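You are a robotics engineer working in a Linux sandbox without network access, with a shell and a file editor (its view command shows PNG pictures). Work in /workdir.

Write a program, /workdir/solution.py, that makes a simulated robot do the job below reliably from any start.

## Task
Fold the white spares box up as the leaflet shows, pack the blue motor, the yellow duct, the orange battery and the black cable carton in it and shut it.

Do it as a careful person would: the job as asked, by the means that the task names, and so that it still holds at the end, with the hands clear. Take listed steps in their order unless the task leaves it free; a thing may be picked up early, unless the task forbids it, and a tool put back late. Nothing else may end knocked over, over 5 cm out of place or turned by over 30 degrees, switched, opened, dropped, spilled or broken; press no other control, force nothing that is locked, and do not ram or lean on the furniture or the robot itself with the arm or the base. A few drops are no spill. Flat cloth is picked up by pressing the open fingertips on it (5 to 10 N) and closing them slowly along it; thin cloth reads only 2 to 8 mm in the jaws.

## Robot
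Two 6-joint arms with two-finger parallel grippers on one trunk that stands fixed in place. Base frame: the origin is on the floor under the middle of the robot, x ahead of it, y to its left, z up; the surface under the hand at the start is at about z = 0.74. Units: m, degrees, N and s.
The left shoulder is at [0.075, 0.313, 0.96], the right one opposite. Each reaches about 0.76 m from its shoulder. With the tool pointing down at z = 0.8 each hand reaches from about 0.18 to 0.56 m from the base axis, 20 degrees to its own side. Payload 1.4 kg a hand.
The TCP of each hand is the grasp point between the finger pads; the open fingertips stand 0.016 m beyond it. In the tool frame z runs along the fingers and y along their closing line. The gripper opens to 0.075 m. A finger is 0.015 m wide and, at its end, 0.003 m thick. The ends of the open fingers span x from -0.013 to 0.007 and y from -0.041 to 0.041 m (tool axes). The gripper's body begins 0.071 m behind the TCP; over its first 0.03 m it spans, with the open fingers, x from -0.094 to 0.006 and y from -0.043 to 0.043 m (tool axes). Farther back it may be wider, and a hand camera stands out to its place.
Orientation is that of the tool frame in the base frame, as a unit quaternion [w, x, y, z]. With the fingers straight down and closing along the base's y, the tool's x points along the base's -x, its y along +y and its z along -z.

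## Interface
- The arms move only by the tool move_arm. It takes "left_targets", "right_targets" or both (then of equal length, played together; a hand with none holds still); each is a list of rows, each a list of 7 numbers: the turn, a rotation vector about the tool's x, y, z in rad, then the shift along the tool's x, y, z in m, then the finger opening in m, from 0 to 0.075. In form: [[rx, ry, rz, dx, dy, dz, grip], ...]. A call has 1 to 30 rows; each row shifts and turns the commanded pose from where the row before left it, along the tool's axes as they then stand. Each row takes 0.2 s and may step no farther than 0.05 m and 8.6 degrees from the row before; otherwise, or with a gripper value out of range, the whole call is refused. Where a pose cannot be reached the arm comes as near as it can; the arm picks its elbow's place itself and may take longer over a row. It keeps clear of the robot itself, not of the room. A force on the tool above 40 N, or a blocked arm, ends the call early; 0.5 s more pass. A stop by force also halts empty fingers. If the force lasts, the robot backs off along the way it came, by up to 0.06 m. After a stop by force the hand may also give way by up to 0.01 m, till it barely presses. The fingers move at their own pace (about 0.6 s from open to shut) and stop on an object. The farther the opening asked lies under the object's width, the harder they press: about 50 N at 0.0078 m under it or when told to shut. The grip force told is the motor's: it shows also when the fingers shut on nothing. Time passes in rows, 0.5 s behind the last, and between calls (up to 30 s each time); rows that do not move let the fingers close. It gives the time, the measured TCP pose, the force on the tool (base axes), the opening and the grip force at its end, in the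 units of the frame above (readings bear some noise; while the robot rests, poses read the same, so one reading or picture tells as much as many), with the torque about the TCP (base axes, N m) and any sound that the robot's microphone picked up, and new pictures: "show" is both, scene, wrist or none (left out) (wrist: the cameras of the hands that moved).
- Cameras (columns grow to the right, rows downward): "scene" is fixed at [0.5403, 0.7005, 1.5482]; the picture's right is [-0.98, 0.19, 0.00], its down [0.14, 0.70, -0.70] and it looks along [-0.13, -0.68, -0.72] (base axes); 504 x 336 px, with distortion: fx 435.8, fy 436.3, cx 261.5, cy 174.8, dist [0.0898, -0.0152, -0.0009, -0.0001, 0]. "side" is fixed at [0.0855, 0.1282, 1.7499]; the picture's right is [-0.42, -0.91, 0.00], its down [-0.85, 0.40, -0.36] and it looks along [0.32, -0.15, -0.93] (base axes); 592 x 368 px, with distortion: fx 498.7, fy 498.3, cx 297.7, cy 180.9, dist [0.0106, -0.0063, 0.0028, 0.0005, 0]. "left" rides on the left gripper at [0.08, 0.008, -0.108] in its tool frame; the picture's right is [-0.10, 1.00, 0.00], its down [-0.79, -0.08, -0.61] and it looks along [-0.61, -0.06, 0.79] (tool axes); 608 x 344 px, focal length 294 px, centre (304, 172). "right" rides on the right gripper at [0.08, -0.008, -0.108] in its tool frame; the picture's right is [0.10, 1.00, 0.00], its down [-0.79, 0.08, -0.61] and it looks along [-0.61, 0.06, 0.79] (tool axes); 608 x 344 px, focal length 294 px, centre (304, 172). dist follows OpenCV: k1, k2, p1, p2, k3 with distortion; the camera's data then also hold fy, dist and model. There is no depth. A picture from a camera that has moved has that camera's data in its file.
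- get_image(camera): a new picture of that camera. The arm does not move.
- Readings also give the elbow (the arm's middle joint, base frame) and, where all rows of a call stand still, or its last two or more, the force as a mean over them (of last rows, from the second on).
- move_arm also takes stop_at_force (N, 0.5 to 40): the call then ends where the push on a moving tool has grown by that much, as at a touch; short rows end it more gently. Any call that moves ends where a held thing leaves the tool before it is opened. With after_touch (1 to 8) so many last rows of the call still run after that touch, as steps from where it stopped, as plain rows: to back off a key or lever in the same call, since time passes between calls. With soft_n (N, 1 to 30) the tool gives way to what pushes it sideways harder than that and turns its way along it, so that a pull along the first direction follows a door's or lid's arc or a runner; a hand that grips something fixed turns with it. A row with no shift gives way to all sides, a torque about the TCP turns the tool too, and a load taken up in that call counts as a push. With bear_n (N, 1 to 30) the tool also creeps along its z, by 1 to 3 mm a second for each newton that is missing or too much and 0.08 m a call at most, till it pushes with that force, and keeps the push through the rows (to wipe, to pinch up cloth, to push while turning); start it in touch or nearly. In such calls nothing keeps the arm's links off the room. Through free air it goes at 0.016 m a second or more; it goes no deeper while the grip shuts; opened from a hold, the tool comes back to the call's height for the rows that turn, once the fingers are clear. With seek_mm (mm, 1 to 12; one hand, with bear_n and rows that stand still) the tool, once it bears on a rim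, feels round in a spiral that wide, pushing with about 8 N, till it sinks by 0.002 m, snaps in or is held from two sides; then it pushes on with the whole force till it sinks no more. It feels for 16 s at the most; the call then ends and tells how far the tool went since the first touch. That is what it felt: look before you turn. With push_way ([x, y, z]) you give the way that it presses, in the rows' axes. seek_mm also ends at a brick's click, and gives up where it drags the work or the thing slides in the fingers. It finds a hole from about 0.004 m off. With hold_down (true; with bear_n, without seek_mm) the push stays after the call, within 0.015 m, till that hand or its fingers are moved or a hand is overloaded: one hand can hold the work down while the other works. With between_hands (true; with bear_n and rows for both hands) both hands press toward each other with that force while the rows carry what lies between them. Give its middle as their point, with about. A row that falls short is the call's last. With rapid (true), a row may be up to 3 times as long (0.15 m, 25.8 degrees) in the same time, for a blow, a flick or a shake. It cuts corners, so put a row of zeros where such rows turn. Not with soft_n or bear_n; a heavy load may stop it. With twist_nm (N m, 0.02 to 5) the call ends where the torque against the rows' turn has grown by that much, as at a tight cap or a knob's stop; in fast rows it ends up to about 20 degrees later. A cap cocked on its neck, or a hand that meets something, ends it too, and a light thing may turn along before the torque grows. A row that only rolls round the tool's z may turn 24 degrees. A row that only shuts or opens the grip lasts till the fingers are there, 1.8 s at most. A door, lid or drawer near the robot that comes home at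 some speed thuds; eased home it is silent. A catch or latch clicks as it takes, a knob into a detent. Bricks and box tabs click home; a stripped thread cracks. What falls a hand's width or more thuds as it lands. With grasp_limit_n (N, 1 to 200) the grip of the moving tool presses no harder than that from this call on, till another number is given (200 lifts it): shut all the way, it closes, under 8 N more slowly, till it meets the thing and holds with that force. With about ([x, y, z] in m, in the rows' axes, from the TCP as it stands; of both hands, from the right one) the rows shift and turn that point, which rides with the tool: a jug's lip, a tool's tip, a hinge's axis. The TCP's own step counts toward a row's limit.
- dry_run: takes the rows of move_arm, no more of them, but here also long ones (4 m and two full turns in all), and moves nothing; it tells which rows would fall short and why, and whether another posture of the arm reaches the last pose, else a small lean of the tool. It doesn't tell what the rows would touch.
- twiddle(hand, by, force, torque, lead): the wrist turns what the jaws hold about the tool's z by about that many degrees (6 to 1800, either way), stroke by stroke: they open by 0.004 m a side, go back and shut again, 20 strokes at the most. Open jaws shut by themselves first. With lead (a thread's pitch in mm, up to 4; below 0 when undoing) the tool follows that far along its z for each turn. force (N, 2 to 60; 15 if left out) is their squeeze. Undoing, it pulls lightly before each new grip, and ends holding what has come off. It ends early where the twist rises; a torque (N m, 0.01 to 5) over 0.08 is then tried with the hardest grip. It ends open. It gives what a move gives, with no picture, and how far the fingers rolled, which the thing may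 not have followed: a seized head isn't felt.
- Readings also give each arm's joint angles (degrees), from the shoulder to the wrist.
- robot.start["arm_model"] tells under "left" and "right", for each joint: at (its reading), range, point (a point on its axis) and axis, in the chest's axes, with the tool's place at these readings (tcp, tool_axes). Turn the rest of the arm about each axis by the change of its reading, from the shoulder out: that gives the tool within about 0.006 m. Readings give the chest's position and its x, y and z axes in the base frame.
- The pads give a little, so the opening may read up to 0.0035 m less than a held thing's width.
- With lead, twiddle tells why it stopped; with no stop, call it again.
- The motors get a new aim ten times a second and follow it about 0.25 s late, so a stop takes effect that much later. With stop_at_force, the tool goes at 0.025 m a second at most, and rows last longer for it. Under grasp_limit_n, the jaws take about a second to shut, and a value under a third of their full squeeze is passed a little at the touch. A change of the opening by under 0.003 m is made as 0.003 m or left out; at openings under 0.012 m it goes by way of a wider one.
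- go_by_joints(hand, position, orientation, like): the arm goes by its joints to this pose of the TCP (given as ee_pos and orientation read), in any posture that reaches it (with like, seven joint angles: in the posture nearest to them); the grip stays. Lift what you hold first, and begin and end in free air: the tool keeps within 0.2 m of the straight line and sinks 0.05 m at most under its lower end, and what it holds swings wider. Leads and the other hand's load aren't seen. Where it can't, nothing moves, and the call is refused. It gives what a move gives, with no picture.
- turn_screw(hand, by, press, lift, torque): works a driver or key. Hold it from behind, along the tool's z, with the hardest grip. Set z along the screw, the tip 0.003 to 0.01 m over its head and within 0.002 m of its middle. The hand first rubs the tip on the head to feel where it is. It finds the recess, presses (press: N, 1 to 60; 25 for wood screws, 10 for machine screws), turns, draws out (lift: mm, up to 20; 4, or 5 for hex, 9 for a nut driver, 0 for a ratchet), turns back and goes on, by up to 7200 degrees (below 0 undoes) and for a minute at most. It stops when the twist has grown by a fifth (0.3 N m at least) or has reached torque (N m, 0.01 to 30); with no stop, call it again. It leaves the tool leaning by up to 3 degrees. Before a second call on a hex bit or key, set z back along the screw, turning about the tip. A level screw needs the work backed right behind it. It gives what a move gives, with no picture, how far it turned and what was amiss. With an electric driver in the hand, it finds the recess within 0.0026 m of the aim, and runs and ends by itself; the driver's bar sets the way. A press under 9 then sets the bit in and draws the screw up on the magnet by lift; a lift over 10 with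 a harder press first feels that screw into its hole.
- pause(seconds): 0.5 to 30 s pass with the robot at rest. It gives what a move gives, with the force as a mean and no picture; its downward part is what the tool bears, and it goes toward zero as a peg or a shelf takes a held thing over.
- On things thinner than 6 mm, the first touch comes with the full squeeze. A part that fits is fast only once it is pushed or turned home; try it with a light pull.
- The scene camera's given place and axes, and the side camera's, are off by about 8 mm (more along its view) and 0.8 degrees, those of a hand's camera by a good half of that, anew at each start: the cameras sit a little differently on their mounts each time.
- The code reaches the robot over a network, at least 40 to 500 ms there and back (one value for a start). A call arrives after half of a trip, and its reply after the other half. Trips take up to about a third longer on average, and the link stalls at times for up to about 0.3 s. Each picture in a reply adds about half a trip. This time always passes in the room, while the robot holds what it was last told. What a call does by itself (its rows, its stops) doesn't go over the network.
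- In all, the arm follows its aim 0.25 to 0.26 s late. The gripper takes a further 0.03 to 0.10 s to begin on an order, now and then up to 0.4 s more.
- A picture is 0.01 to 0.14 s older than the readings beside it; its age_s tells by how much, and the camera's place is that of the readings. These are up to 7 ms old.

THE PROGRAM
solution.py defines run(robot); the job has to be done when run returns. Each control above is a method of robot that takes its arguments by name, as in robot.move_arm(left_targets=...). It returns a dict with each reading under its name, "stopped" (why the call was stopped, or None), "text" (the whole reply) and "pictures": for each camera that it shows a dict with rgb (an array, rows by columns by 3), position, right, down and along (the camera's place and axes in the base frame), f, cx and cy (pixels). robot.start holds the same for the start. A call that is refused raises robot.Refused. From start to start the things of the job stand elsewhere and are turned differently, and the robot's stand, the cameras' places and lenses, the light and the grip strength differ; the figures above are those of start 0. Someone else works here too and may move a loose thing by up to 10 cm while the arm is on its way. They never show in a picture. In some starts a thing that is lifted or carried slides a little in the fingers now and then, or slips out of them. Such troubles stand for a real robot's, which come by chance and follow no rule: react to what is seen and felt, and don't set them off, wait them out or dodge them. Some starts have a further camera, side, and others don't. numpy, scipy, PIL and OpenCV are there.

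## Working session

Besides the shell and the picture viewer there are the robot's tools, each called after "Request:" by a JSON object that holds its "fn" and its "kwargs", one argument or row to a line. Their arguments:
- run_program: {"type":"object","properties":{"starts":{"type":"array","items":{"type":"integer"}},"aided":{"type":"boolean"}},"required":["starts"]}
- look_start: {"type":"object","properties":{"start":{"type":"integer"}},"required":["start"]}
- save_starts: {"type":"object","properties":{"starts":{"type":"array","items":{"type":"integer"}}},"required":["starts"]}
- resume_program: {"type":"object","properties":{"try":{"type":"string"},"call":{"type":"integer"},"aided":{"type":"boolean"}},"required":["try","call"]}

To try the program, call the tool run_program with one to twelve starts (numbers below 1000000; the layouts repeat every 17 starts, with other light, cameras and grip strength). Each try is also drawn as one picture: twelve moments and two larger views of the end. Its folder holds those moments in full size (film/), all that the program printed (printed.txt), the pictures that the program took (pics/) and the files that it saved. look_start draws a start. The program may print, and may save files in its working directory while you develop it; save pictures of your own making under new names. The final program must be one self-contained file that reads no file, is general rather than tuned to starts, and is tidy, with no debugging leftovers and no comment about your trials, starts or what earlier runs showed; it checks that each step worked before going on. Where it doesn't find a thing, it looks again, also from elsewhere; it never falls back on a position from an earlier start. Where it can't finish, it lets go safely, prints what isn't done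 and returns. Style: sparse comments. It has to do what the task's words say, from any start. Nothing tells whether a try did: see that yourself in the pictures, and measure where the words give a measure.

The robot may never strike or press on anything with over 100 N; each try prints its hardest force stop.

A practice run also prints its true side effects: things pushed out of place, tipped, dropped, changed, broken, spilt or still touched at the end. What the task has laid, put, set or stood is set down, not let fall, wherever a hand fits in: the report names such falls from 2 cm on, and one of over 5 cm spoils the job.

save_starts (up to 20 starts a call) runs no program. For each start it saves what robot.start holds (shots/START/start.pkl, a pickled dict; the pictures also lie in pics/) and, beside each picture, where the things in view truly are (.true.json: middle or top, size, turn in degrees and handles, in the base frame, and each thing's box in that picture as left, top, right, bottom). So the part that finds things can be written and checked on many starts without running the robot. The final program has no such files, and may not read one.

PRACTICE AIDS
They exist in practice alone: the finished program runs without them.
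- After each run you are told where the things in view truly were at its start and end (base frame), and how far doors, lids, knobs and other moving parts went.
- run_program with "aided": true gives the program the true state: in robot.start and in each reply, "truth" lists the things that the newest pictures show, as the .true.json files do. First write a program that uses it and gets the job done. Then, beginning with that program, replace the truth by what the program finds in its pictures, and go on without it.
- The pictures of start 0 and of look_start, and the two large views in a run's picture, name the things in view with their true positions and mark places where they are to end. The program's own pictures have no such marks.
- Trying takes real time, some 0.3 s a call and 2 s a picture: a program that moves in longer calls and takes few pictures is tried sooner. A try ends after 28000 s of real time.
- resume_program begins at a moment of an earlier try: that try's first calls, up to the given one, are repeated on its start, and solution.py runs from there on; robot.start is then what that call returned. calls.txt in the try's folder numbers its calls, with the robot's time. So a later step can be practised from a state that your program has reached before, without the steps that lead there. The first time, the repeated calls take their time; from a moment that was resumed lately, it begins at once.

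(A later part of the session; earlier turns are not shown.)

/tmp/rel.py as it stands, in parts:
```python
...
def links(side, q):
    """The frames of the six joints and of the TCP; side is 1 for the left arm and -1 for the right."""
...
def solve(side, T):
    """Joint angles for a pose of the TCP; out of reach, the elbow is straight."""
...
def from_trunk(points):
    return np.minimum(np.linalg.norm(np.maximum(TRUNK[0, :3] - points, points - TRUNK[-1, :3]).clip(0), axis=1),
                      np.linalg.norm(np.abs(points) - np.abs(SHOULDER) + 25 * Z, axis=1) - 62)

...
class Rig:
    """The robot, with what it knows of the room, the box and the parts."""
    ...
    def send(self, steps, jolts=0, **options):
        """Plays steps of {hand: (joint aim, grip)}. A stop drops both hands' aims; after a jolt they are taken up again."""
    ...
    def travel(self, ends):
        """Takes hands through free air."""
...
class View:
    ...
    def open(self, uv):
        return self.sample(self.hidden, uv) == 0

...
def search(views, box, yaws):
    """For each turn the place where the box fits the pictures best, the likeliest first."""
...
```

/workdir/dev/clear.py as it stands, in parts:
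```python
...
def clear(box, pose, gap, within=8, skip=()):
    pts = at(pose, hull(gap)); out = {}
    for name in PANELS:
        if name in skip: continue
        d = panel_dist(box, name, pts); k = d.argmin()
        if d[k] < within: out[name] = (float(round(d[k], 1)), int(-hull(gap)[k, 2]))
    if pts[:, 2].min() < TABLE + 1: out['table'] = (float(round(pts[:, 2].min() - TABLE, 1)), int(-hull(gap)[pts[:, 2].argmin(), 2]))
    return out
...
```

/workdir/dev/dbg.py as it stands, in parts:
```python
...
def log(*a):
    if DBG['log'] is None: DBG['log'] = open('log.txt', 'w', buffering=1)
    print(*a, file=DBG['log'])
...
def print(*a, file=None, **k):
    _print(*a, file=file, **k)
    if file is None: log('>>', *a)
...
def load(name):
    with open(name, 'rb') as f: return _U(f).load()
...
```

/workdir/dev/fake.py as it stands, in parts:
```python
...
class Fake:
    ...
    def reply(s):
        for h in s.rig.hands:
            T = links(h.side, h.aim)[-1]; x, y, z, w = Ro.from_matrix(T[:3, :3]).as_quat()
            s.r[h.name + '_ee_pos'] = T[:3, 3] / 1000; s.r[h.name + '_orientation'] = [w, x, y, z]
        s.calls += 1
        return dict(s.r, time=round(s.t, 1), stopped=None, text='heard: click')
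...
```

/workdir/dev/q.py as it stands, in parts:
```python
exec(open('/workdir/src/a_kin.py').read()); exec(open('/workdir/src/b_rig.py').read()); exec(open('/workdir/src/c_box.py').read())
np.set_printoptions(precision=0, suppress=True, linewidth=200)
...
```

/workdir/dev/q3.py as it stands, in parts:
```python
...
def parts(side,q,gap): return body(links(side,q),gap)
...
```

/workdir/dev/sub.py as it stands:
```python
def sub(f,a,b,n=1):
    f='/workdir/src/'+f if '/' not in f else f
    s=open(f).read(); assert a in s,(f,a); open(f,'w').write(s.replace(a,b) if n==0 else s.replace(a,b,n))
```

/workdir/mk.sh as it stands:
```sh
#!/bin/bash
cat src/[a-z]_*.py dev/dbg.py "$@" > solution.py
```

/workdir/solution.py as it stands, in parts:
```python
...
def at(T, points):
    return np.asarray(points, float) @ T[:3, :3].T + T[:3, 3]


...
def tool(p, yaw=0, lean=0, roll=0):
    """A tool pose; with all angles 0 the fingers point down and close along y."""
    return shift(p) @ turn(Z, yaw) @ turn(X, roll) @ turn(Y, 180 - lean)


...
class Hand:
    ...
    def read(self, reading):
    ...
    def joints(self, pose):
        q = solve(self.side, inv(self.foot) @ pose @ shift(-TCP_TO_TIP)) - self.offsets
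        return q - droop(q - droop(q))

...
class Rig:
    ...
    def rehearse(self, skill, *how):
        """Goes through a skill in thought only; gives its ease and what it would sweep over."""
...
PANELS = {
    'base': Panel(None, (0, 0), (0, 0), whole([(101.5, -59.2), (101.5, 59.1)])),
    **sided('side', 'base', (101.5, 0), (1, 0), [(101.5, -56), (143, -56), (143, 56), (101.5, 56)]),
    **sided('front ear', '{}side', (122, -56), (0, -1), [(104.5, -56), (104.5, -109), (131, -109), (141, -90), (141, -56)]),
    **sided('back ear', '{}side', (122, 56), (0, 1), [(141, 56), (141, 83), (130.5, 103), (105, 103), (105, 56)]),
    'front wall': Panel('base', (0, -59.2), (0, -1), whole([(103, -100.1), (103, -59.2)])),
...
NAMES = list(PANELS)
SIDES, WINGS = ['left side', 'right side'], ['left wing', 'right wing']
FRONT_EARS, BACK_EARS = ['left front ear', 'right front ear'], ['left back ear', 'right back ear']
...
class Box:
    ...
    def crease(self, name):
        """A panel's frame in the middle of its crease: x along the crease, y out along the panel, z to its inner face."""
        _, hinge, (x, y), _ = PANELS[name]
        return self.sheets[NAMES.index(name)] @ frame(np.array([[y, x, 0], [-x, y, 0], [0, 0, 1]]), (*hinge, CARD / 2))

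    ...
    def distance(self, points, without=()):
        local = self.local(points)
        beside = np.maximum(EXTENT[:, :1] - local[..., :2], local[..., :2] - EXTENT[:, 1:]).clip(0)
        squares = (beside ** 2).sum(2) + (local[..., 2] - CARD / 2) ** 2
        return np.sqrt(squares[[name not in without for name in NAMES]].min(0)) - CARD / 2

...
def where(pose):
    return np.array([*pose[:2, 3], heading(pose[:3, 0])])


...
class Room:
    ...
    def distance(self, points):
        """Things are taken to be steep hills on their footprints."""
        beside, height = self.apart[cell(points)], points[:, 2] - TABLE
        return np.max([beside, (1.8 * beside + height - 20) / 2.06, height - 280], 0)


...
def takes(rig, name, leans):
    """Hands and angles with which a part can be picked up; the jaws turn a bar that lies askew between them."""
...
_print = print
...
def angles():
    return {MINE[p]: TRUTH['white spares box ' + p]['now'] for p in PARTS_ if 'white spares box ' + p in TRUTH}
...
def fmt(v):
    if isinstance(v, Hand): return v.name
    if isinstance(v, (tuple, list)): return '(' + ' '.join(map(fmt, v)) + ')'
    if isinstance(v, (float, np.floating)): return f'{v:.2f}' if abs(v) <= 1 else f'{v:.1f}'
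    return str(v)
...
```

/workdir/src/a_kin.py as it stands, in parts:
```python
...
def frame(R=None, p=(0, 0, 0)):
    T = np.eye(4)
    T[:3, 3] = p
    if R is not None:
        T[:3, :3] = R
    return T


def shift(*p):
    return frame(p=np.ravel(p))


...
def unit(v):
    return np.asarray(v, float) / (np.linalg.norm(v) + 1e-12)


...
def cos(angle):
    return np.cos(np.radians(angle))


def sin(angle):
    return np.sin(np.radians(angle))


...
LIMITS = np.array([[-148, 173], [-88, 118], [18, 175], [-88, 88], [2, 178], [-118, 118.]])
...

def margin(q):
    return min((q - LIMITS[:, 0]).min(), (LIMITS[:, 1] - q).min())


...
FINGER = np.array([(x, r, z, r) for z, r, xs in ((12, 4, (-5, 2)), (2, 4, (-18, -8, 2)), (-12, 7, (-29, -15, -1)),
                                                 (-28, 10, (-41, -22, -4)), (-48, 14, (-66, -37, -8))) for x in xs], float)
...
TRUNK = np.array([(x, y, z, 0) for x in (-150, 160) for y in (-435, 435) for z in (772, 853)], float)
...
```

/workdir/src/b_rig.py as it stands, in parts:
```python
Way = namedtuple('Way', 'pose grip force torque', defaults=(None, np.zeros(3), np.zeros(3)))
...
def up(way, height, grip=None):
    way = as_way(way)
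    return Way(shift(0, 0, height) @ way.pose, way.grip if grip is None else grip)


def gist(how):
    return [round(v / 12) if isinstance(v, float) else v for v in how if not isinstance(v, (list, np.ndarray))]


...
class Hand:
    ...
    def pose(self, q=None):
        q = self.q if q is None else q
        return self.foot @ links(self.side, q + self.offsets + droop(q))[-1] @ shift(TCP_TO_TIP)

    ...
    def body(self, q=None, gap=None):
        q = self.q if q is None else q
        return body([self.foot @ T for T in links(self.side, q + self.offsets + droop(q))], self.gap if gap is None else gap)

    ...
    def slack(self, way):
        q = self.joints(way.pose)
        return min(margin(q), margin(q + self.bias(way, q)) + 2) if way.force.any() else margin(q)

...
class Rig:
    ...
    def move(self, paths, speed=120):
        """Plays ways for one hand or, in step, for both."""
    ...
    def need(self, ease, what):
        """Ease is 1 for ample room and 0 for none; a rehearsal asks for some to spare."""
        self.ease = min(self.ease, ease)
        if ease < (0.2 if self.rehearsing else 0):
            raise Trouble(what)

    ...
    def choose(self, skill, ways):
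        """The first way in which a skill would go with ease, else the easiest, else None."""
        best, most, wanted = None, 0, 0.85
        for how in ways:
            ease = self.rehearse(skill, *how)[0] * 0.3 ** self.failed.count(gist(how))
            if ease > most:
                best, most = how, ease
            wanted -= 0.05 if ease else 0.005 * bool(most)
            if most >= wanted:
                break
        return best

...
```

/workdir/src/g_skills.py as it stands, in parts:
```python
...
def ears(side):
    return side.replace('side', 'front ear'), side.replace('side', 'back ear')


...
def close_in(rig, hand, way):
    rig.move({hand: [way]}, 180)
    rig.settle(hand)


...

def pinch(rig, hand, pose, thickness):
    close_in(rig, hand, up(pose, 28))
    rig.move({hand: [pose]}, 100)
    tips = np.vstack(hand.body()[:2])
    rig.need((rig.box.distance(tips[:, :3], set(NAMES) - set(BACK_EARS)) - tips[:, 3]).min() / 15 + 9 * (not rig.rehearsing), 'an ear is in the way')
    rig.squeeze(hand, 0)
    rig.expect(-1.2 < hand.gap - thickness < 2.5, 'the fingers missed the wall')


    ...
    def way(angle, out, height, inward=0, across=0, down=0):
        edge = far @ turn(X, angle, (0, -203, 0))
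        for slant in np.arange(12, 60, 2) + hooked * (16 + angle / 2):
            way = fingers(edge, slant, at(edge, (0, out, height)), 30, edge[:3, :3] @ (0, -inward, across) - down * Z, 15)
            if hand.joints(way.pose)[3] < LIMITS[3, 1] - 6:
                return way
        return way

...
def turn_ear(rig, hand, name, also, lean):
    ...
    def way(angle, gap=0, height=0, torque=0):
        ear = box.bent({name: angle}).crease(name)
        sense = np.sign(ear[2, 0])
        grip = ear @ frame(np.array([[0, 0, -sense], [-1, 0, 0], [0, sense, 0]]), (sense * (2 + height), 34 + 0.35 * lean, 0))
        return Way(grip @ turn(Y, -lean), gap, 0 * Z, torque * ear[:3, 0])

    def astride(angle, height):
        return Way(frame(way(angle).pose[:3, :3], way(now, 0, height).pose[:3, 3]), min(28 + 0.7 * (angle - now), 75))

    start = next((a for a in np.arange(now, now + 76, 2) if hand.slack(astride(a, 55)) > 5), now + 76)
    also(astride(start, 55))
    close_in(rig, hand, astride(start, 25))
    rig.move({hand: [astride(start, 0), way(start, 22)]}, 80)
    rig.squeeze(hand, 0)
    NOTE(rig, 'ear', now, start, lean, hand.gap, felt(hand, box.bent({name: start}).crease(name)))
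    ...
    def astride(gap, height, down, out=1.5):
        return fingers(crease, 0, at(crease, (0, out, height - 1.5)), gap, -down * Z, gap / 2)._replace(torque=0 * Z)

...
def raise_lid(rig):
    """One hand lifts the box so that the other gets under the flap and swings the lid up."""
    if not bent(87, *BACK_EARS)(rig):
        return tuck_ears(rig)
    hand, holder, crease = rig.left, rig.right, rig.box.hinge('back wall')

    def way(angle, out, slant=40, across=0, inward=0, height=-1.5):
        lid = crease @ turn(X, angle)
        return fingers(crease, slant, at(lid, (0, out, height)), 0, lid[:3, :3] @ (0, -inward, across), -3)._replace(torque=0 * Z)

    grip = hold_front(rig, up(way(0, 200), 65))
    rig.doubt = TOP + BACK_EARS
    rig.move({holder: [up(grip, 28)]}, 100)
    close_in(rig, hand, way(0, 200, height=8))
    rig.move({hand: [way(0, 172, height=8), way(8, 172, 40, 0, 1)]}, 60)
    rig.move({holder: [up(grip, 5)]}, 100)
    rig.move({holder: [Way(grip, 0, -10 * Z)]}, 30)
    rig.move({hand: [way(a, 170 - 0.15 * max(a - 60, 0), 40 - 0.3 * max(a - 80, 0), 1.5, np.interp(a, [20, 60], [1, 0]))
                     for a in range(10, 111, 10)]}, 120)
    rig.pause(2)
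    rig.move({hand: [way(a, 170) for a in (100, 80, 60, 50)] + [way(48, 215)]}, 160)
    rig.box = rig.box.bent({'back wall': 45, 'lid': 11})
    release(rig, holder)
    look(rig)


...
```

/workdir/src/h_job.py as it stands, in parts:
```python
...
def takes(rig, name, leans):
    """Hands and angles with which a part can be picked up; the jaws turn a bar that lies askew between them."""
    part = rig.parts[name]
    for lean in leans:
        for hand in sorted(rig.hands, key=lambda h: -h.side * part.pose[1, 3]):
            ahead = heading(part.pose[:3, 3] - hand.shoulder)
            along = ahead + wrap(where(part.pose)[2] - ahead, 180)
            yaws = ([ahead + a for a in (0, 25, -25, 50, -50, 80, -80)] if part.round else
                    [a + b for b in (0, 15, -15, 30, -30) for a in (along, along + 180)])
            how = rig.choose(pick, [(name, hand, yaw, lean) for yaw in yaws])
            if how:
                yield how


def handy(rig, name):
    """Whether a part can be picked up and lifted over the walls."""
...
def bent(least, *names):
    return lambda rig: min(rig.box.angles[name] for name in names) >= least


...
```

```bash
cd /workdir && grep -H " ear " runs/076_*/log.txt | grep -v ">>\|stage\|fold in" | awk '{printf "%s now %s start %s d %.0f lean %s gap %s felt %s %s %s %s\n", substr($1,15,3), $4, $5, $5-$4, $6, $7, $8,$9,$10,$11}' | sort -k7 -n; grep -h "fold in the ears of the .* side [0-9]" runs/076_*/log.txt | awk '{print $NF}' | sort -n | tr '\n' ' '
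```

```text
54/ now -15.5 start 30.5 d 46 lean 0 gap 2.0 felt [ 0.3 36.5 0.3]
60/ now -35.4 start 20.6 d 56 lean 0 gap 2.0 felt [ 0.7 39.2 1.2]
61/ now -36.6 start 21.4 d 58 lean 0 gap 1.9 felt [ 1.7 43.3 -1.
54/ now -36.0 start 24.0 d 60 lean 0 gap 2.0 felt [ 1.5 39.6 -2.
61/ now -26.3 start 33.7 d 60 lean 0 gap 2.3 felt [-0.5 39.8 -1.1] 
57/ now -41.1 start 22.9 d 64 lean 0 gap 2.1 felt [ 0.4 40.8 0.3]
64/ now -42.2 start 25.8 d 68 lean 0 gap 2.2 felt [-0.4 38. -1.5] 
52/ now -38.0 start 32.0 d 70 lean 0 gap 1.9 felt [-2.8 46.6 0. ]
55/ now -42.8 start 27.2 d 70 lean 15 gap 2.1 felt [-3. 45.3 -1. ]
57/ now -42.2 start 27.8 d 70 lean 15 gap 2.1 felt [-0.1 44.1 -2.3] 
61/ now -10.3 start 59.7 d 70 lean 28 gap 0.00 felt [ 0.5 43.8 -0.7]
61/ now -25.9 start 44.1 d 70 lean 28 gap 0.00 felt [ 0.8 43.9 0.1]
63/ now -39.6 start 30.4 d 70 lean 15 gap 2.2 felt [-1.7 48.3 -2. ]
51/ now -40.2 start 31.8 d 72 lean 15 gap 2.1 felt [ 1.9 48.4 -1.6]
52/ now -37.8 start 34.2 d 72 lean 15 gap 1.9 felt [ 8.7 46.6 -2.
62/ now -36.2 start 35.8 d 72 lean 0 gap 2.2 felt [-2.6 37.2 -5. ]
62/ now -40.8 start 31.2 d 72 lean 15 gap 2.2 felt [ 1.7 45. -1.6]
63/ now -41.1 start 30.9 d 72 lean 15 gap 2.2 felt [-0.7 44.9 -1.7] 
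65/ now -39.3 start 32.7 d 72 lean 15 gap 2.3 felt [ 2.6 46.3 -1.3]
55/ now -43.5 start 30.5 d 74 lean 0 gap 2.1 felt [-3.1 41.7 -0.4] 
60/ now -42.2 start 31.8 d 74 lean 0 gap 2.0 felt [ 0.4 38.9 1.
65/ now -42.0 start 32.0 d 74 lean 15 gap 1.9 felt [-3. 47.5 0.1] 
51/ now -41.4 start 34.6 d 76 lean 15 gap 2.1 felt [-2.1 39.6 -0.9] 
54/ now -43.0 start 33.0 d 76 lean 15 gap 0.00 felt [ 0.4 46.2 -6.
61/ now -32.3 start 43.7 d 76 lean 28 gap 0.00 felt [-2.4 53.5 -6.7] 
61/ now -37.4 start 38.6 d 76 lean 28 gap 0.00 felt [ 1.4 46.1 -1.4]
61/ now -38.8 start 37.2 d 76 lean 15 gap 0.00 felt [-0.1 46. -4.7] 
64/ now -44.1 start 31.9 d 76 lean 15 gap 2.2 felt [ 0.5 43.6 -1.3]
0.40 0.42 0.50 0.52 0.54 0.67 0.69 0.72 0.77 0.93 0.95 0.96 0.98 1 1 1 1 1 1 1 1 1 1 1 1 1 1 1 1 1 1 
```

```bash
cd /workdir && export OMP_NUM_THREADS=1 OPENBLAS_NUM_THREADS=1 && grep -h "out of reach" runs/07[2-6]_*/log.txt | sed 's/.*(row [0-9]*: //' | cut -c1-60 | sed 's/short by.*//' | sort | uniq -c; grep -H -A2 "from this posture" runs/07[2-6]_*/log.txt | cut -c1-230 | head -40; grep -B22 "from this posture" runs/076_start62/log.txt | grep -v "^      " | cut -c1-200; python3 - <<'E'
import pickle
s=pickle.load(open('/workdir/shots/0/start.pkl','rb'))
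for j in s['arm_model']['right']['joints'] if 'joints' in s['arm_model']['right'] else s['arm_model']['right'].items(): print(j)
E
```

```text
     24 joint 4 at its end (1 is at the shoulder); 
      9 joint 5, 6 at its end (1 is at the shoulder); 
      7 the arm can't take that pose from this posture; 
      4 the arm would meet the other arm; 
      6 the arm would meet the robot's body; 
runs/072_start21/log.txt:  ! 735.0 right hand out of reach, approached as far as the arm can: row 1 (row 1: the arm can't take that pose from this posture; short by 0.048 m and 4.0 degrees)
runs/072_start21/log.txt->> Trying to raise the lid: the arm fell short.
runs/072_start21/log.txt-  ! 736.1 left hand out of reach, approached as far as the arm can: row 1 (row 1: joint 4 at its end (1 is at the shoulder); short by 0.003 m and 3.0 degrees)
runs/072_start21/log.txt:  ! 736.1 right hand out of reach, approached as far as the arm can: row 1 (row 1: the arm can't take that pose from this posture; short by 0.021 m and 2.0 degrees)
runs/072_start21/log.txt-  ! 737.7 left hand out of reach, approached as far as the arm can: row 1 (row 1: joint 4 at its end (1 is at the shoulder); short by 0.005 m and 4.0 degrees)
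runs/072_start21/log.txt:  ! 737.7 right hand out of reach, approached as far as the arm can: row 1 (row 1: the arm can't take that pose from this posture; short by 0.034 m and 3.0 degrees)
runs/072_start21/log.txt->> Trying to raise the lid: the arm fell short.
runs/072_start21/log.txt-  ! 738.6 left hand out of reach, approached as far as the arm can: row 1 (row 1: joint 4 at its end (1 is at the shoulder); short by 0.003 m and 3.0 degrees)
--
runs/072_start21/log.txt:  ! 740.2 right hand out of reach, approached as far as the arm can: row 1 (row 1: the arm can't take that pose from this posture; short by 0.019 m and 1.0 degrees)
runs/072_start21/log.txt->> Trying to raise the lid: the arm fell short.
runs/072_start21/log.txt-  ! 741.1 left hand out of reach, approached as far as the arm can: row 1 (row 1: joint 4 at its end (1 is at the shoulder); short by 0.002 m and 3.0 degrees)
runs/072_start21/log.txt:  ! 741.1 right hand out of reach, approached as far as the arm can: row 1 (row 1: the arm can't take that pose from this posture; short by 0.01 m and 1.0 degrees)
runs/072_start21/log.txt-  ! 742.1 left hand out of reach, approached as far as the arm can: row 1 (row 1: joint 4 at its end (1 is at the shoulder); short by 0.006 m and 4.0 degrees)
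runs/072_start21/log.txt->> Trying to raise the lid: the arm fell short.
--
runs/076_start54/log.txt:  ! 162.1 right hand out of reach, approached as far as the arm can: row 1 (row 1: the arm can't take that pose from this posture; short by 0.0 m and 3.0 degrees)
runs/076_start54/log.txt-  163.3 ADRIFT right [-0.2 -0.3 -3.4  6.5  0.2 -0. ]
runs/076_start54/log.txt-  173.0 down [0.2 0.8 3.9] 26.4
--
runs/076_start62/log.txt:  ! 682.4 right hand out of reach, approached as far as the arm can: row 1 (row 1: the arm can't take that pose from this posture; short by 0.0 m and 3.0 degrees)
runs/076_start62/log.txt-      682.4 [437, -15, 741] -28.0 0 LS=89.6 RS=90.8 LF=89.5 RF=89.5 FW=89.3 WT=84.3 IW=94.6 [-0.3  0.7 -6. ]
runs/076_start62/log.txt->> Trying to roll in the front wall: the arm fell short.
  654.9 scoop [-1.2 77.7  5.5]
  660.7 curl [ -0.1 -14.8  23. ] 35.0
  ! stopped 662.7 stopped in row 4 (right hand): the held thing left the tool; the commanded pose is now the measured one
  667.1 down [ -2.2 -10.1   1.5]
  670.9 squeezed [-0.5 -1.6  3.1] 8.4
  675.5 light [  4.9 -57.5  18.1] 9.5
  677.6 latch [  5.2 -59.3  16.1] 9.8
  ! 679.1 heard: click, click
  679.1 latch [  4.8 -59.3   2.3] 9.2
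  ! 682.4 right hand out of reach, approached as far as the arm can: row 1 (row 1: the arm can't take that pose from this posture; short by 0.0 m and 3.0 degrees)
('at', [31.59, 16.56, 0.0, 91.65, 71.06, 89.43, 31.38])
('range', [[-148.0, 173.0], [-88.0, 118.0], [0.0, 0.0], [2.0, 175.0], [-88.0, 88.0], [2.0, 178.0], [-118.0, 118.0]])
('point', [[0.06, -0.3, -0.0409], [0.077, -0.2895, 0.0], [0.077, -0.2895, 0.0], [0.1411, -0.2501, 0.253], [0.3553, -0.1184, 0.2335], [0.3898, -0.0972, 0.16], [0.3563, -0.1174, 0.1242]])
('axis', [[0.0, 0.0, 1.0], [-0.5238, 0.8518, 0.0], [0.0, 0.0, 0.0], [-0.5238, 0.8518, 0.0], [-0.5238, 0.8518, 0.0], [-0.8518, -0.5238, -0.0126], [0.0056, 0.015, -0.9999]])
('slides', [False, False, False, False, False, False, False])
('tcp', [0.3131, -0.1155, -0.0071])
('tool_axes', [[-1.0, -0.0037, -0.0056], [-0.0038, 0.9999, 0.015], [0.0056, 0.015, -0.9999]])
```

```bash
cd /workdir && export OMP_NUM_THREADS=1 OPENBLAS_NUM_THREADS=1 && awk '$2>138 && $2<256 {printf "%s:%s:%s ", $1,$2,substr($4,1,4)}' runs/076_start54/calls.txt; echo; ls runs/076_start54/state* | head -4; cat > dev/h2.py <<'E'
import glob,sys,os,collections
os.chdir('/tmp')
exec(compile(open('/workdir/solution.py').read(),'/workdir/solution.py','exec'))
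for k in (1,2):
    rig,truth=load(sorted(glob.glob('/workdir/runs/076_start54/state*'))[k])
    name='black cable carton'
    _print(rig.reply['time'],where(rig.parts[name].pose),truth[name]['centre'],truth[name]['yaw'],truth[name].get('tilt'),rig.failed)
    for t in takes(rig,name,(10, 0, 20, 30, -20, 40, 48, -30)): 
        g=tool(at(rig.parts[name].pose,7*Z),t[2],t[3])
        _print('  ',fmt(t),rig.rehearse(pick,*t)[0],t[1].joints(g),t[1].joints(tool((512,-220,747),10,t[3])))
E
python3 dev/h2.py
```

```text
77:139.4:move 78:140.7:paus 79:141.0:get_ 80:141.4:get_ 81:141.8:get_ 82:143.2:move 83:144.2:move 84:145.2:move 85:146.3:move 86:147.2:move 87:148.5:move 88:149.9:move 89:151.3:move 90:153.7:move 91:154.7:move 92:155.7:move 93:156.7:move 94:157.7:move 95:158.9:move 96:160.1:move 97:162.1:move 98:163.3:move 99:164.3:go_b 100:166.3:move 101:167.3:move 102:168.3:move 103:169.3:move 104:170.4:move 105:171.6:move 106:173.0:move 107:174.1:move 108:175.8:move 109:176.8:go_b 110:177.8:go_b 111:178.8:move 112:180.0:move 113:181.2:move 114:183.8:move 115:185.1:paus 116:185.4:get_ 117:185.8:get_ 118:186.2:get_ 119:186.7:get_ 120:198.6:move 121:199.9:paus 122:200.2:get_ 123:200.7:get_ 124:201.1:get_ 125:202.5:move 126:203.6:move 127:204.6:move 128:205.6:move 129:206.6:move 130:208.1:move 131:209.1:go_b 132:210.1:go_b 133:211.0:move 134:212.2:move 135:213.4:move 136:216.1:move 137:217.3:paus 138:217.6:get_ 139:218.0:get_ 140:218.4:get_ 141:218.8:get_ 142:230.7:move 143:232.0:paus 144:232.2:get_ 145:232.7:get_ 146:233.1:get_ 147:234.5:move 148:235.5:move 149:236.5:move 150:237.5:move 151:238.5:move 152:239.7:move 153:241.1:move 154:242.5:move 155:244.7:move 156:245.7:move 157:246.7:move 158:247.7:move 159:248.7:move 160:249.9:move 161:251.1:move 162:252.8:move 163:254.4:move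 
runs/076_start54/state_00089.7_57935.pkl
runs/076_start54/state_00185.1_48113.pkl
runs/076_start54/state_00217.3_48147.pkl
runs/076_start54/state_00254.4_49974.pkl
185.1 [674.4 -96.3 174.5] [0.671, -0.094, 0.749] 173.0 0 [['black cable carton', <__main__.Hand object at 0x7f25111f0550>, -1, 40]]
   (black cable carton right -5.5 40) 1 [ 22.4  75.2  41.3  25.5 107.6  21.7] [ 10.7  35.9 122.9 -20.3  90.5   0.1]
   (black cable carton right -5.5 48) 0.7830444179733907 [ 23.5  68.3  60.3   5.7 111.3  20. ] [ 10.8  36.6 130.7 -36.9  90.6   0. ]
217.3 [675.2 -95.4 173.8] [0.671, -0.094, 0.749] 173.0 0 [['black cable carton', <__main__.Hand object at 0x7f24faed35c0>, -1, 40], ['black cable carton', <__main__.Hand object at 0x7f24faed35c0>, 0, 40]]
   (black cable carton right 8.8 40) 1 [20.4 71.8 48.9 18.4 97.4  8.5] [ 10.7  35.9 122.9 -20.3  90.5   0.1]
   (black cable carton right -6.2 48) 0.7830445079887113 [ 23.7  68.8  59.2   6.6 112.   20.7] [ 10.8  36.6 130.7 -36.9  90.6   0. ]
```

```bash
cd /workdir && export OMP_NUM_THREADS=1 OPENBLAS_NUM_THREADS=1 && python3 - <<'E'
exec(open('/workdir/dev/sub.py').read())
sub('a_kin.py', """def margin(q):
    return min((q - LIMITS[:, 0]).min(), (LIMITS[:, 1] - q).min())""", """def margin(q):
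    \"\"\"How far the joints are from their ends; the last degrees of the elbow add little reach.\"\"\"
    return min(((q - LIMITS[:, 0]) / (1, 1, 4, 1, 1, 1)).min(), (LIMITS[:, 1] - q).min())""")
sub('b_rig.py', """            ease = self.rehearse(skill, *how)[0] * 0.3 ** self.failed.count(gist(how))
            if ease > most:
                best, most = how, ease
            wanted -= 0.05 if ease else 0.005 * bool(most)
""", """            trust = 0.3 ** self.failed.count(gist(how))
            ease = trust > most and trust * self.rehearse(skill, *how)[0]
            if ease > most:
                best, most = how, ease
            wanted -= 0.05 if ease and trust == 1 else 0.005 * bool(most)
""")
sub('h_job.py', """    \"\"\"Hands and angles with which a part can be picked up; the jaws turn a bar that lies askew between them.\"\"\"
    part = rig.parts[name]
""", """    \"\"\"Hands and angles with which a part can be picked up, easy ones first; the jaws turn a bar that lies askew between them.\"\"\"
    part, hard = rig.parts[name], []
""")
sub('h_job.py', """            if how:
                yield how

""", """            if how and rig.rehearse(pick, *how)[0] > 0.7 and gist(how) not in rig.failed:
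                yield how
            elif how:
                hard.append(how)
    yield from hard

""")
sub('g_skills.py', """        return Way(frame(way(angle).pose[:3, :3], way(now, 0, height).pose[:3, 3]), min(28 + 0.7 * (angle - now), 75))

    start = next((a for a in np.arange(now, now + 76, 2) if hand.slack(astride(a, 55)) > 5), now + 76)
    also(astride(start, 55))
    close_in(rig, hand, astride(start, 25))
    rig.move({hand: [astride(start, 0), way(start, 22)]}, 80)
""", """        gap, out, behind = min(28 + 0.7 * (angle - now), 75), np.interp(angle - now, [0, 50], [50, 36]), angle - now + 18
        aside = box.bent({name: angle}).crease(name)[:3, :3] @ (0, out * cos(behind) - 52, gap / 2 - out * sin(behind))
        return Way(shift(aside) @ way(angle, 0, height).pose, gap)

    start = next((a for a in np.arange(now, now + 76, 2) if hand.slack(astride(a, 55)) > 5), now + 76)
    also(astride(start, 55))
    close_in(rig, hand, astride(start, 25))
    rig.move({hand: [astride(start, 0)]}, 80)
    clear_of(rig, hand, [name, PANELS[name].parent], 6)
    rig.move({hand: [way(start, 22)]}, 80)
""")
sub('g_skills.py', """def pinch(rig, hand, pose, thickness):
    close_in(rig, hand, up(pose, 28))
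    rig.move({hand: [pose]}, 100)
    tips = np.vstack(hand.body()[:2])
    rig.need((rig.box.distance(tips[:, :3], set(NAMES) - set(BACK_EARS)) - tips[:, 3]).min() / 15 + 9 * (not rig.rehearsing), 'an ear is in the way')
""", """def clear_of(rig, hand, panels, ample):
    \"\"\"Rehearses whether the fingers keep off these panels.\"\"\"
    if rig.rehearsing:
        tips = np.vstack(hand.body()[:2])
        rig.need((rig.box.distance(tips[:, :3], set(NAMES) - set(panels)) - tips[:, 3]).min() / ample, 'a panel is in the way')


def pinch(rig, hand, pose, thickness):
    close_in(rig, hand, up(pose, 28))
    rig.move({hand: [pose]}, 100)
    clear_of(rig, hand, BACK_EARS, 15)
""")
sub('g_skills.py', "for a in range(10, 111, 10)]}, 120)", "for a in np.linspace(10, 106, 11)]}, 120)")
E
./mk.sh; cat > dev/h3.py <<'E'
import glob,sys,os,collections
os.chdir('/tmp')
exec(compile(open('/workdir/solution.py').read(),'/workdir/solution.py','exec'))
OUT=[]
def clear_of(rig, hand, panels, ample):
    tips = np.vstack(hand.body()[:2]); OUT.append([round((rig.box.distance(tips[:, :3], set(NAMES) - {p}) - tips[:, 3]).min(),1) for p in panels]+[round(rig.ease,2)])
for s in (51,54,61,63):
  for f in sorted(glob.glob(f'/workdir/runs/076_start{s}/state*')):
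    rig,truth=load(f)
    if rig.stage in (3,4):
        side=SIDES[rig.stage-3]
        if min(rig.box.angles[e] for e in ears(side))>80: continue
        res=[]
        for lean in (0,15,28):
            OUT.clear(); WHY.clear(); e=rig.rehearse(fold_ears,side,lean)[0]
            res.append(f'{lean}: {e:.2f} {[list(map(float,o)) for o in OUT[:1]]} {WHY[-1][-10:] if WHY else ""}')
        _print(s,rig.reply['time'],where(rig.box.pose).round(),[round(rig.box.angles[e]) for e in ears(side)],*res)
E
python3 dev/h3.py | cut -c1-220
```

```text
51 282.3 [433.  71. 101.] [-41, -40] 0: 0.00 [[3.6, 14.5, 0.49]] ach so far 15: 0.00 [] ach so far 28: 0.00 [] ach so far
51 305.1 [390.  10.  90.] [-41, -40] 0: 0.61 [[4.4, 24.3, 1.0]]  15: 1.00 [[8.5, 17.8, 1.0]]  28: 0.00 [] ach so far
51 358.5 [389.   9.  90.] [-42, -41] 0: 0.55 [[4.0, 21.8, 1.0]]  15: 0.88 [[8.4, 16.5, 0.88]]  28: 0.00 [] ach so far
54 481.0 [402.   3. -90.] [-43, -42] 0: 0.60 [[3.9, 21.0, 1.0]]  15: 0.49 [[8.4, 17.8, 0.49]]  28: 0.00 [] ach so far
54 520.2 [402.   3. -91.] [-16, -42] 0: 1.00 [[6.4, 17.3, 1.0]]  15: 1.00 [[9.3, 13.9, 1.0]]  28: 1.00 [[8.9, 6.3, 1.0]] 
54 578.2 [402.   4. -91.] [-36, -35] 0: 1.00 [[4.7, 23.1, 1.0]]  15: 1.00 [[8.8, 19.0, 1.0]]  28: 0.59 [[8.3, 10.9, 0.59]] 
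61 362.0 [316. -54. -90.] [-37, -37] 0: 0.00 []  something 15: 0.00 [[9.2, 24.6, 1.0]]  something 28: 0.00 [[8.6, 18.9, 1.0]]  something
61 391.8 [338. -16. -90.] [-37, -37] 0: 0.00 [[4.9, 24.3, 1.0]]  something 15: 0.63 [[8.9, 22.0, 1.0]]  28: 0.77 [[8.3, 12.1, 0.77]] 
61 427.1 [339. -18. -90.] [-32, -36] 0: 0.00 [[4.9, 21.6, 1.0]]  something 15: 0.84 [[8.8, 16.4, 1.0]]  28: 0.22 [[8.3, 7.8, 0.22]] 
61 465.6 [340. -18. -91.] [-10, -37] 0: 0.00 [[9.6, 17.1, 0.71]]  something 15: 0.80 [[10.8, 17.7, 1.0]]  28: 1.00 [[9.6, 14.0, 1.0]] 
61 501.5 [340. -18. -91.] [-10, -37] 0: 0.00 [[9.6, 17.1, 0.74]]  something 15: 0.83 [[10.8, 17.7, 1.0]]  28: 1.00 [[9.6, 14.0, 1.0]] 
61 528.2 [ 326.   36. -100.] [-10, -37] 0: 0.00 [[5.8, 13.0, 0.76]]  something 15: 0.76 [[9.2, 7.2, 0.76]]  28: 0.76 [[8.5, -3.6, 0.76]] 
61 563.4 [ 326.   36. -100.] [-10, -37] 0: 0.00 [[5.8, 13.2, 0.76]]  something 15: 0.76 [[9.2, 7.5, 0.76]]  28: 0.76 [[8.5, -3.5, 0.76]] 
61 600.4 [ 327.   37. -100.] [-10, -37] 0: 0.41 [[4.9, 7.3, 0.76]]  15: 0.76 [[8.7, -4.3, 0.76]]  28: 0.00 [] ach so far
61 634.1 [ 327.   37. -100.] [-10, -37] 0: 0.41 [[4.9, 7.3, 0.75]]  15: 0.75 [[8.7, -4.3, 0.75]]  28: 0.00 [] ach so far
61 668.5 [367.  21. 158.] [-9, -36] 0: 0.00 []  something 15: 0.00 []  something 28: 0.00 [] ach so far
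61 695.2 [391.  12.  90.] [-9, -37] 0: 0.96 [[4.7, 23.4, 1.0]]  15: 1.00 [[8.8, 19.4, 1.0]]  28: 0.90 [[8.3, 11.4, 0.9]] 
61 779.2 [391.  14.  91.] [-40, -39] 0: 0.51 [[4.0, 20.1, 1.0]]  15: 0.89 [[8.4, 14.5, 0.89]]  28: 0.00 [] ach so far
61 817.2 [391.  14.  91.] [-40, -26] 0: 0.37 [[5.3, 19.6, 1.0]]  15: 1.00 [[9.1, 16.9, 1.0]]  28: 1.00 [[8.5, 7.5, 1.0]] 
61 857.0 [391.  14.  91.] [-40, -26] 0: 1.00 [[4.7, 17.2, 1.0]]  15: 1.00 [[8.7, 9.4, 1.0]]  28: 0.00 [] ach so far
63 362.5 [369.   8. -91.] [-41, -40] 0: 0.61 [[4.5, 25.4, 0.97]]  15: 1.00 [[8.5, 18.4, 1.0]]  28: 0.00 [] ach so far
63 417.5 [368.   8. -91.] [-40, -39] 0: 0.40 [[4.7, 25.0, 1.0]]  15: 0.97 [[8.8, 21.5, 0.97]]  28: 0.51 [[8.3, 13.9, 0.51]] 
```

```bash
cd /workdir && export OMP_NUM_THREADS=1 OPENBLAS_NUM_THREADS=1 && python3 - <<'E'
exec(open('/workdir/dev/sub.py').read())
sub('g_skills.py', "angle - now + 18\n", "angle - now + 25 - 0.4 * lean\n")
E
./mk.sh; cat bak/src_2230/[a-z]_*.py dev/dbg.py > /tmp/old.py; grep -H "meet the robot's body" runs/07*/log.txt | cut -c1-200; cat > dev/h4.py <<'E'
import glob,sys,os,collections
os.chdir('/tmp')
exec(compile(open('/tmp/old.py').read(),'/tmp/old.py','exec'))
_im=Rig.imagine; LOG=[]
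def im(self,ways):
    _im(self,ways)
    for h in ways:
        parts=body(links(h.side,h.aim),h.gap); d=[(from_trunk(b[:,:3])-b[:,3]) for b in parts]
        LOG.append((h.name,h.pose()[:3,3].round(),h.q.round(),[int(x.min()) for x in d],h.gap))
Rig.imagine=im
for t,lean in ((465.6,15),(528.2,15),(600.4,0),(391.8,28),(427.1,28),(563.4,28)):
    rig,truth=load(glob.glob('/workdir/runs/076_start61/state_%07.1f*'%t)[0])
    LOG.clear(); e=rig.rehearse(fold_ears,SIDES[0],lean)[0]
    _print(t,lean,e)
    for l in [l for l in LOG if l[0]=='left'][1:4]: _print('    ',*l)
E
python3 dev/h4.py | cut -c1-200; head -c 1500 dev/q8.py; python3 -c "
import numpy as np
d=np.load('dev/probe.npz'); print({k:d[k].shape for k in d})"
```

```text
runs/071_start4/log.txt:short [ 173.  -150.3  830.3] [280.3 435.5 952.1] 5.8 | None | ['time: 5.8', "right hand out of reach, approached as far as the arm can: row 8 (row 8: the arm would meet the rob
runs/071_start4/log.txt:short [ 173.4 -191.8  826. ] [280.3 435.5 952.1] 15.8 | None | ['time: 15.8', "right hand out of reach, approached as far as the arm can: row 8 (row 8: the arm would meet the r
runs/071_start4/log.txt:short [ 204.2 -233.4  827.3] [280.3 435.5 952.1] 25.9 | None | ['time: 25.9', "right hand out of reach, approached as far as the arm can: row 7 (row 7: the arm would meet the r
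runs/075_start35/log.txt:  ! 596.9 left hand out of reach, approached as far as the arm can: row 1 (row 1: the arm would meet the robot's body; short by 0.006 m and 0.0 degrees)
runs/075_start43/log.txt:  ! 831.3 left hand out of reach, approached as far as the arm can: row 2 (row 2: the arm would meet the robot's body; short by 0.012 m and 0.0 degrees)
runs/075_start44/log.txt:  ! 521.6 left hand out of reach, approached as far as the arm can: row 4 (row 4: the arm would meet the robot's body; short by 0.004 m and 0.0 degrees)
runs/076_start61/log.txt:  ! 486.0 left hand out of reach, approached as far as the arm can: row 2 (row 2: the arm would meet the robot's body; short by 0.013 m and 0.0 degrees)
runs/076_start61/log.txt:  ! 548.1 left hand out of reach, approached as far as the arm can: row 1 (row 1: the arm would meet the robot's body; short by 0.004 m and 0.0 degrees)
runs/076_start61/log.txt:  ! 619.2 left hand out of reach, approached as far as the arm can: row 2 (row 2: the arm would meet the robot's body; short by 0.012 m and 0.0 degrees)
465.6 15 0.5154504136868009
     left [247.  94. 789.] [  46.   16.  129.   38.   75. -112.] [51, 18, 32, 71, 134, 154, -84] 54.599999999999994
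     left [247.  93. 764.] [  46.   20.  131.   33.   75. -111.] [50, 17, 16, 57, 129, 152, -84] 54.599999999999994
     left [250.  68. 765.] [  49.   23.  125.   34.   75. -108.] [47, 27, 20, 61, 133, 155, -84] 22.0
528.2 15 0.41882603622492337
     left [252. 161. 789.] [  33.   10.  138.   37.   75. -111.] [74, 17, 36, 76, 134, 137, -84] 70.0
     left [252. 160. 764.] [  34.   14.  140.   30.   75. -110.] [73, 15, 21, 63, 129, 132, -84] 70.0
     left [259. 122. 765.] [  40.   18.  133.   31.   75. -104.] [66, 36, 28, 70, 136, 147, -84] 22.0
600.4 0 0
391.8 28 0.7703835235369089
     left [247. 113. 788.] [  35.   18.  129.   42.   63. -113.] [83, 25, 50, 89, 143, 155, -84] 75.0
     left [247. 112. 763.] [  35.   23.  130.   36.   63. -112.] [81, 22, 36, 78, 140, 152, -84] 75.0
     left [248.  58. 765.] [  43.   27.  123.   35.   62. -103.] [67, 38, 38, 80, 141, 164, -84] 22.0
427.1 28 0.5014193261577617
     left [246. 115. 784.] [  29.   16.  136.   34.   56. -114.] [87, 18, 43, 81, 135, 143, -84] 75.0
     left [246. 111. 759.] [  30.   21.  137.   27.   55. -113.] [85, 18, 31, 73, 134, 140, -84] 75.0
     left [251.  58. 769.] [  39.   23.  130.   26.   55. -102.] [73, 41, 40, 81, 140, 153, -84] 22.0
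563.4 28 0.6730657273265592
     left [248. 163. 789.] [  24.   13.  137.   40.   63. -112.] [95, 23, 50, 87, 134, 141, -84] 75.0
     left [248. 162. 764.] [  24.   18.  138.   33.   63. -112.] [93, 19, 36, 76, 132, 136, -84] 75.0
     left [261. 113. 766.] [  32.   22.  131.   32.   61. -103.] [87, 51, 49, 89, 145, 151, -84] 22.0
def run(robot):
    rig = Rig(robot); rig.reply = robot.start; h = rig.right
    def show(label, r): log(label, np.array(r['right_ee_pos']) * 1000, np.array(r['left_ee_pos']) * 1000, r['time'], '|', r['stopped'], '|', [l for l in r['text'].splitlines() if ': [' not in l and 'finger' not in l][:6])
    for k in range(3):
        rig.travel({h: Way(tool((330, -150 - 40 * k, 815), 0, 0), 20)})
        show('at', rig.reply)
        r = robot.move_arm(right_targets=[[0, 0, 0, 0.02, 0, 0, 0.02]] * 10, show='none'); show('short', r)
        r = robot.move_arm(right_targets=[[0, 0, 0, -0.02, 0, 0, 0.02]] * 2, show='none'); show('back 40', r)
        for j in range(3):
            r = robot.move_arm(right_targets=[[0, 0, 0, 0, 0, d, 0.02] for d in (-0.005, -0.005, 0.005, 0.005)], stop_at_force=0.5, show='none'); show('wiggle', r)
        rig.take(r); h.rest(); rig.left.rest()
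{'free': (344, 59, 4), 'hit': (259, 59, 4)}
```

```bash
cd /workdir && export OMP_NUM_THREADS=1 OPENBLAS_NUM_THREADS=1 && cat > /tmp/a.py <<'E'
exec(open('/workdir/src/a_kin.py').read())
np.set_printoptions(precision=0,suppress=True,linewidth=200)
d=np.load('/workdir/dev/probe.npz')
nf=len(FINGER); groups=dict(fing=slice(0,2*nf),palm=slice(2*nf,2*nf+16),wrist=slice(2*nf+16,2*nf+21),cam=slice(2*nf+21,2*nf+25),fore=slice(2*nf+25,None))
for k in d:
    B=d[k]; D=from_trunk(B[...,:3].reshape(-1,3)).reshape(B.shape[:2])-B[...,3]
    G={g:D[:,s].min(1) for g,s in groups.items()}; who=np.argmin(list(G.values()),0)
    print(k)
    for i,g in enumerate(G):
        v=G[g][who==i]
        if len(v): print('  ',g,len(v),np.percentile(v,[0,5,25,50,75,95,100]))
    pm=D[:,groups['palm']].argmin(1)//4
    for j in range(4):
        v=G['palm'][(who==1)&(pm==j)]
        if len(v): print('    palm row',j,len(v),np.percentile(v,[0,5,25,50,75,95,100]))
E
python3 /tmp/a.py; for s in 35:596 43:831 44:521; do grep -B4 "meet the robot's body" runs/075_start${s%:*}/log.txt | grep -v "^      " | cut -c1-150; done
```

```text
free
   fing 154 [-14. -11.  -4.   6.  10.  20.  54.]
   palm 37 [-3. -1.  1.  4. 10. 22. 30.]
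   wrist 3 [1. 1. 1. 1. 3. 5. 5.]
   cam 149 [-14.  -7.  -2.   4.  10.  25.  46.]
   fore 1 [9. 9. 9. 9. 9. 9. 9.]
    palm row 0 11 [-1. -1.  1.  3. 10. 11. 12.]
    palm row 1 1 [25. 25. 25. 25. 25. 25. 25.]
    palm row 3 25 [-3. -2.  1.  4. 10. 20. 30.]
hit
   fing 132 [-14. -14.  -7.   1.   5.  11.  16.]
   palm 30 [-7. -5. -3. -0.  6.  8. 10.]
   wrist 1 [-2. -2. -2. -2. -2. -2. -2.]
   cam 95 [-14. -11.  -6.  -1.   4.   8.  11.]
   fore 1 [8. 8. 8. 8. 8. 8. 8.]
    palm row 0 11 [-5. -5. -3. -1.  6.  9. 10.]
    palm row 2 1 [8. 8. 8. 8. 8. 8. 8.]
    palm row 3 18 [-7. -5. -3. -0.  5.  7.  8.]
>> Trying to raise the lid: the arm fell short.
  575.3 look [379.9 -15.5 -10.4] share 0.71 off [ 2.5 -1.   0. ] LB 89/90 RB 90/90? BW 41/41 LID 6/7 FL 3/1
== 575.3 stage 7 fold the left wing | cpu 71
  575.3 fold the left wing 0.36
  ! 596.9 left hand out of reach, approached as far as the arm can: row 1 (row 1: the arm would meet the robot's body; short by 0.006 m and 0.0 degree
  758.6 raise the lid 0.94
  801.1 look [390.8 -18.4  -0.2] share 0.68 off [-0.4 -2.3  0.2] LB 90/91 RB 89/90? BW 44/45 LID 11/10 FL 3/2
== 801.1 stage 7 fold the left wing | cpu 72
  801.1 fold the left wing 0.41
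  ! 831.3 left hand out of reach, approached as far as the arm can: row 2 (row 2: the arm would meet the robot's body; short by 0.012 m and 0.0 degree
  465.2 move to [337.  10. -90.] swing (left left side -1 15)
  495.5 look [336.3  11.3 -90. ] share 0.80 off [-0.9 -1.4  0.4] 
  495.5 fold in the ears of the left side 0.58
  513.6 pressed [-2.2 -4.5  1. ]
  ! 521.6 left hand out of reach, approached as far as the arm can: row 4 (row 4: the arm would meet the robot's body; short by 0.004 m and 0.0 degree
```

```bash
cd /workdir && export OMP_NUM_THREADS=1 OPENBLAS_NUM_THREADS=1 && cat > /tmp/a.py <<'E'
exec(open('/workdir/src/a_kin.py').read())
np.set_printoptions(precision=2,suppress=True,linewidth=200)
d=np.load('/workdir/dev/probe.npz')
nf=len(FINGER)
for k in d:
    rows=[]
    for B in d[k]:
        P=B[2*nf:2*nf+16]; x=unit(P[12,:3]-P[0,:3]); y=unit(P[3,:3]-P[0,:3])
        D=from_trunk(B[:,:3])-B[:,3]; Dp=D[2*nf:2*nf+16]; j=Dp.argmin(); p=P[j,:3]
        to=unit(np.clip(p,TRUNK[0,:3],TRUNK[-1,:3])-p)
        if abs(to@y)>0.75 and Dp.min()<35: rows.append((Dp.min(),D[:2*nf].min(),D.min(),to@x,to@y,j//4,*p))
    print(k,len(rows)); print(np.array(sorted(rows))[:14])
E
python3 /tmp/a.py
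```

```text
free 60
[[ -2.63  -9.87  -9.87   0.1   -0.97   3.   174.37  47.25 842.1 ]
 [ -2.52  -0.58  -2.52   0.44   0.76   3.   174.48  44.88 841.97]
 [ -1.92   4.24  -1.92  -0.02   0.88   3.   174.8   77.03 855.9 ]
 [ -1.17  15.86  -1.17  -0.16  -0.95   0.   175.83  25.4  838.32]
 [ -0.75  -0.6   -0.75   0.51  -0.76   3.   176.25  77.09 819.25]
 [ -0.71   2.11  -0.71  -0.14  -0.95   0.   176.29 286.62 795.05]
 [ -0.58 -10.18 -10.18  -0.06   0.97   3.   176.42  81.66 849.09]
 [ -0.31  23.36  -0.31   0.58  -0.75   3.   176.69 418.02 839.04]
 [ -0.21  19.69  -0.21  -0.16  -0.92   0.   176.79 -50.66 811.15]
 [  0.21  23.32   0.21   0.16  -0.96   3.   173.98 136.42 863.04]
 [  0.44   9.25   0.44   0.06  -1.     3.   177.44 161.63 822.34]
 [  0.45  -7.76  -7.76   0.33  -0.92   3.   177.45 374.49 847.4 ]
 [  0.74  -0.73  -0.73   0.2    0.98   3.   175.02  89.43 862.43]
 [  0.85  -1.54  -1.54  -0.19  -0.91   0.   170.26  43.21 867.61]]
hit 52
[[ -6.63 -13.87 -13.87   0.1   -0.97   3.   170.37  47.25 842.1 ]
 [ -6.52  -4.58  -6.52   0.44   0.76   3.   170.48  44.88 841.97]
 [ -5.17  11.86  -5.17  -0.16  -0.95   0.   171.83  25.4  838.32]
 [ -4.75  -4.6   -4.75   0.51  -0.76   3.   172.25  77.09 819.25]
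 [ -4.71  -1.89  -4.71  -0.14  -0.95   0.   172.29 286.62 795.05]
 [ -4.58 -13.34 -13.34  -0.06   0.97   3.   172.42  81.66 849.09]
 [ -4.31  19.36  -4.31   0.58  -0.75   3.   172.69 418.02 839.04]
 [ -4.21  15.69  -4.21  -0.16  -0.92   0.   172.79 -50.66 811.15]
 [ -3.56   5.25  -3.56   0.06  -1.     3.   173.44 161.63 822.34]
 [ -3.55 -11.76 -11.76   0.33  -0.92   3.   173.45 374.49 847.4 ]
 [ -3.13   8.45  -3.13   0.06   0.99   3.   173.87 234.16 839.3 ]
 [ -2.99   7.77  -7.9    0.31  -0.94   3.   174.01  58.75 810.69]
 [ -2.85  19.37  -2.85   0.23  -0.91   3.   169.98 136.42 863.04]
 [ -2.53   7.66  -2.53  -0.06   1.     0.   174.47 158.7  824.61]]
```

```bash
cd /workdir && cat > dev/q9.py <<'E'
def run(robot):
    rig = Rig(robot); rig.reply = robot.start; h = rig.left
    for lean in (0, 15):
        for now, asked in ((75, 75), (0, 0), (0, 75), (75, 0), (40, 40)):
            rig.travel({h: Way(tool((290, 100, 815), 80, lean), now)})
            rig.send([{h: (h.aim, now)}])
            T = links(1, h.aim)[-1]; down = T[:3, :3].T @ (0, 0, -0.045); step = T[:3, :3].T @ (-0.004, 0, 0)
            r = robot.dry_run(left_targets=[[0, 0, 0, *down, asked / 1000]] + [[0, 0, 0, *step, asked / 1000]] * 29)
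            m = re.search(r'row (\d+)', r['text']); k = int(m[1]) - 1 if m else 29
            q = solve(1, shift(-4 * k, 0, -45) @ T)
            log(lean, now, asked, k, [[int((from_trunk(b[:, :3]) - b[:, 3]).min()) for b in body(links(1, q), g)[:5]] for g in (now, 75)], r['text'][:150].replace('\n', ' '))
E
./mk.sh dev/q9.py
```

```text
(no output)
```

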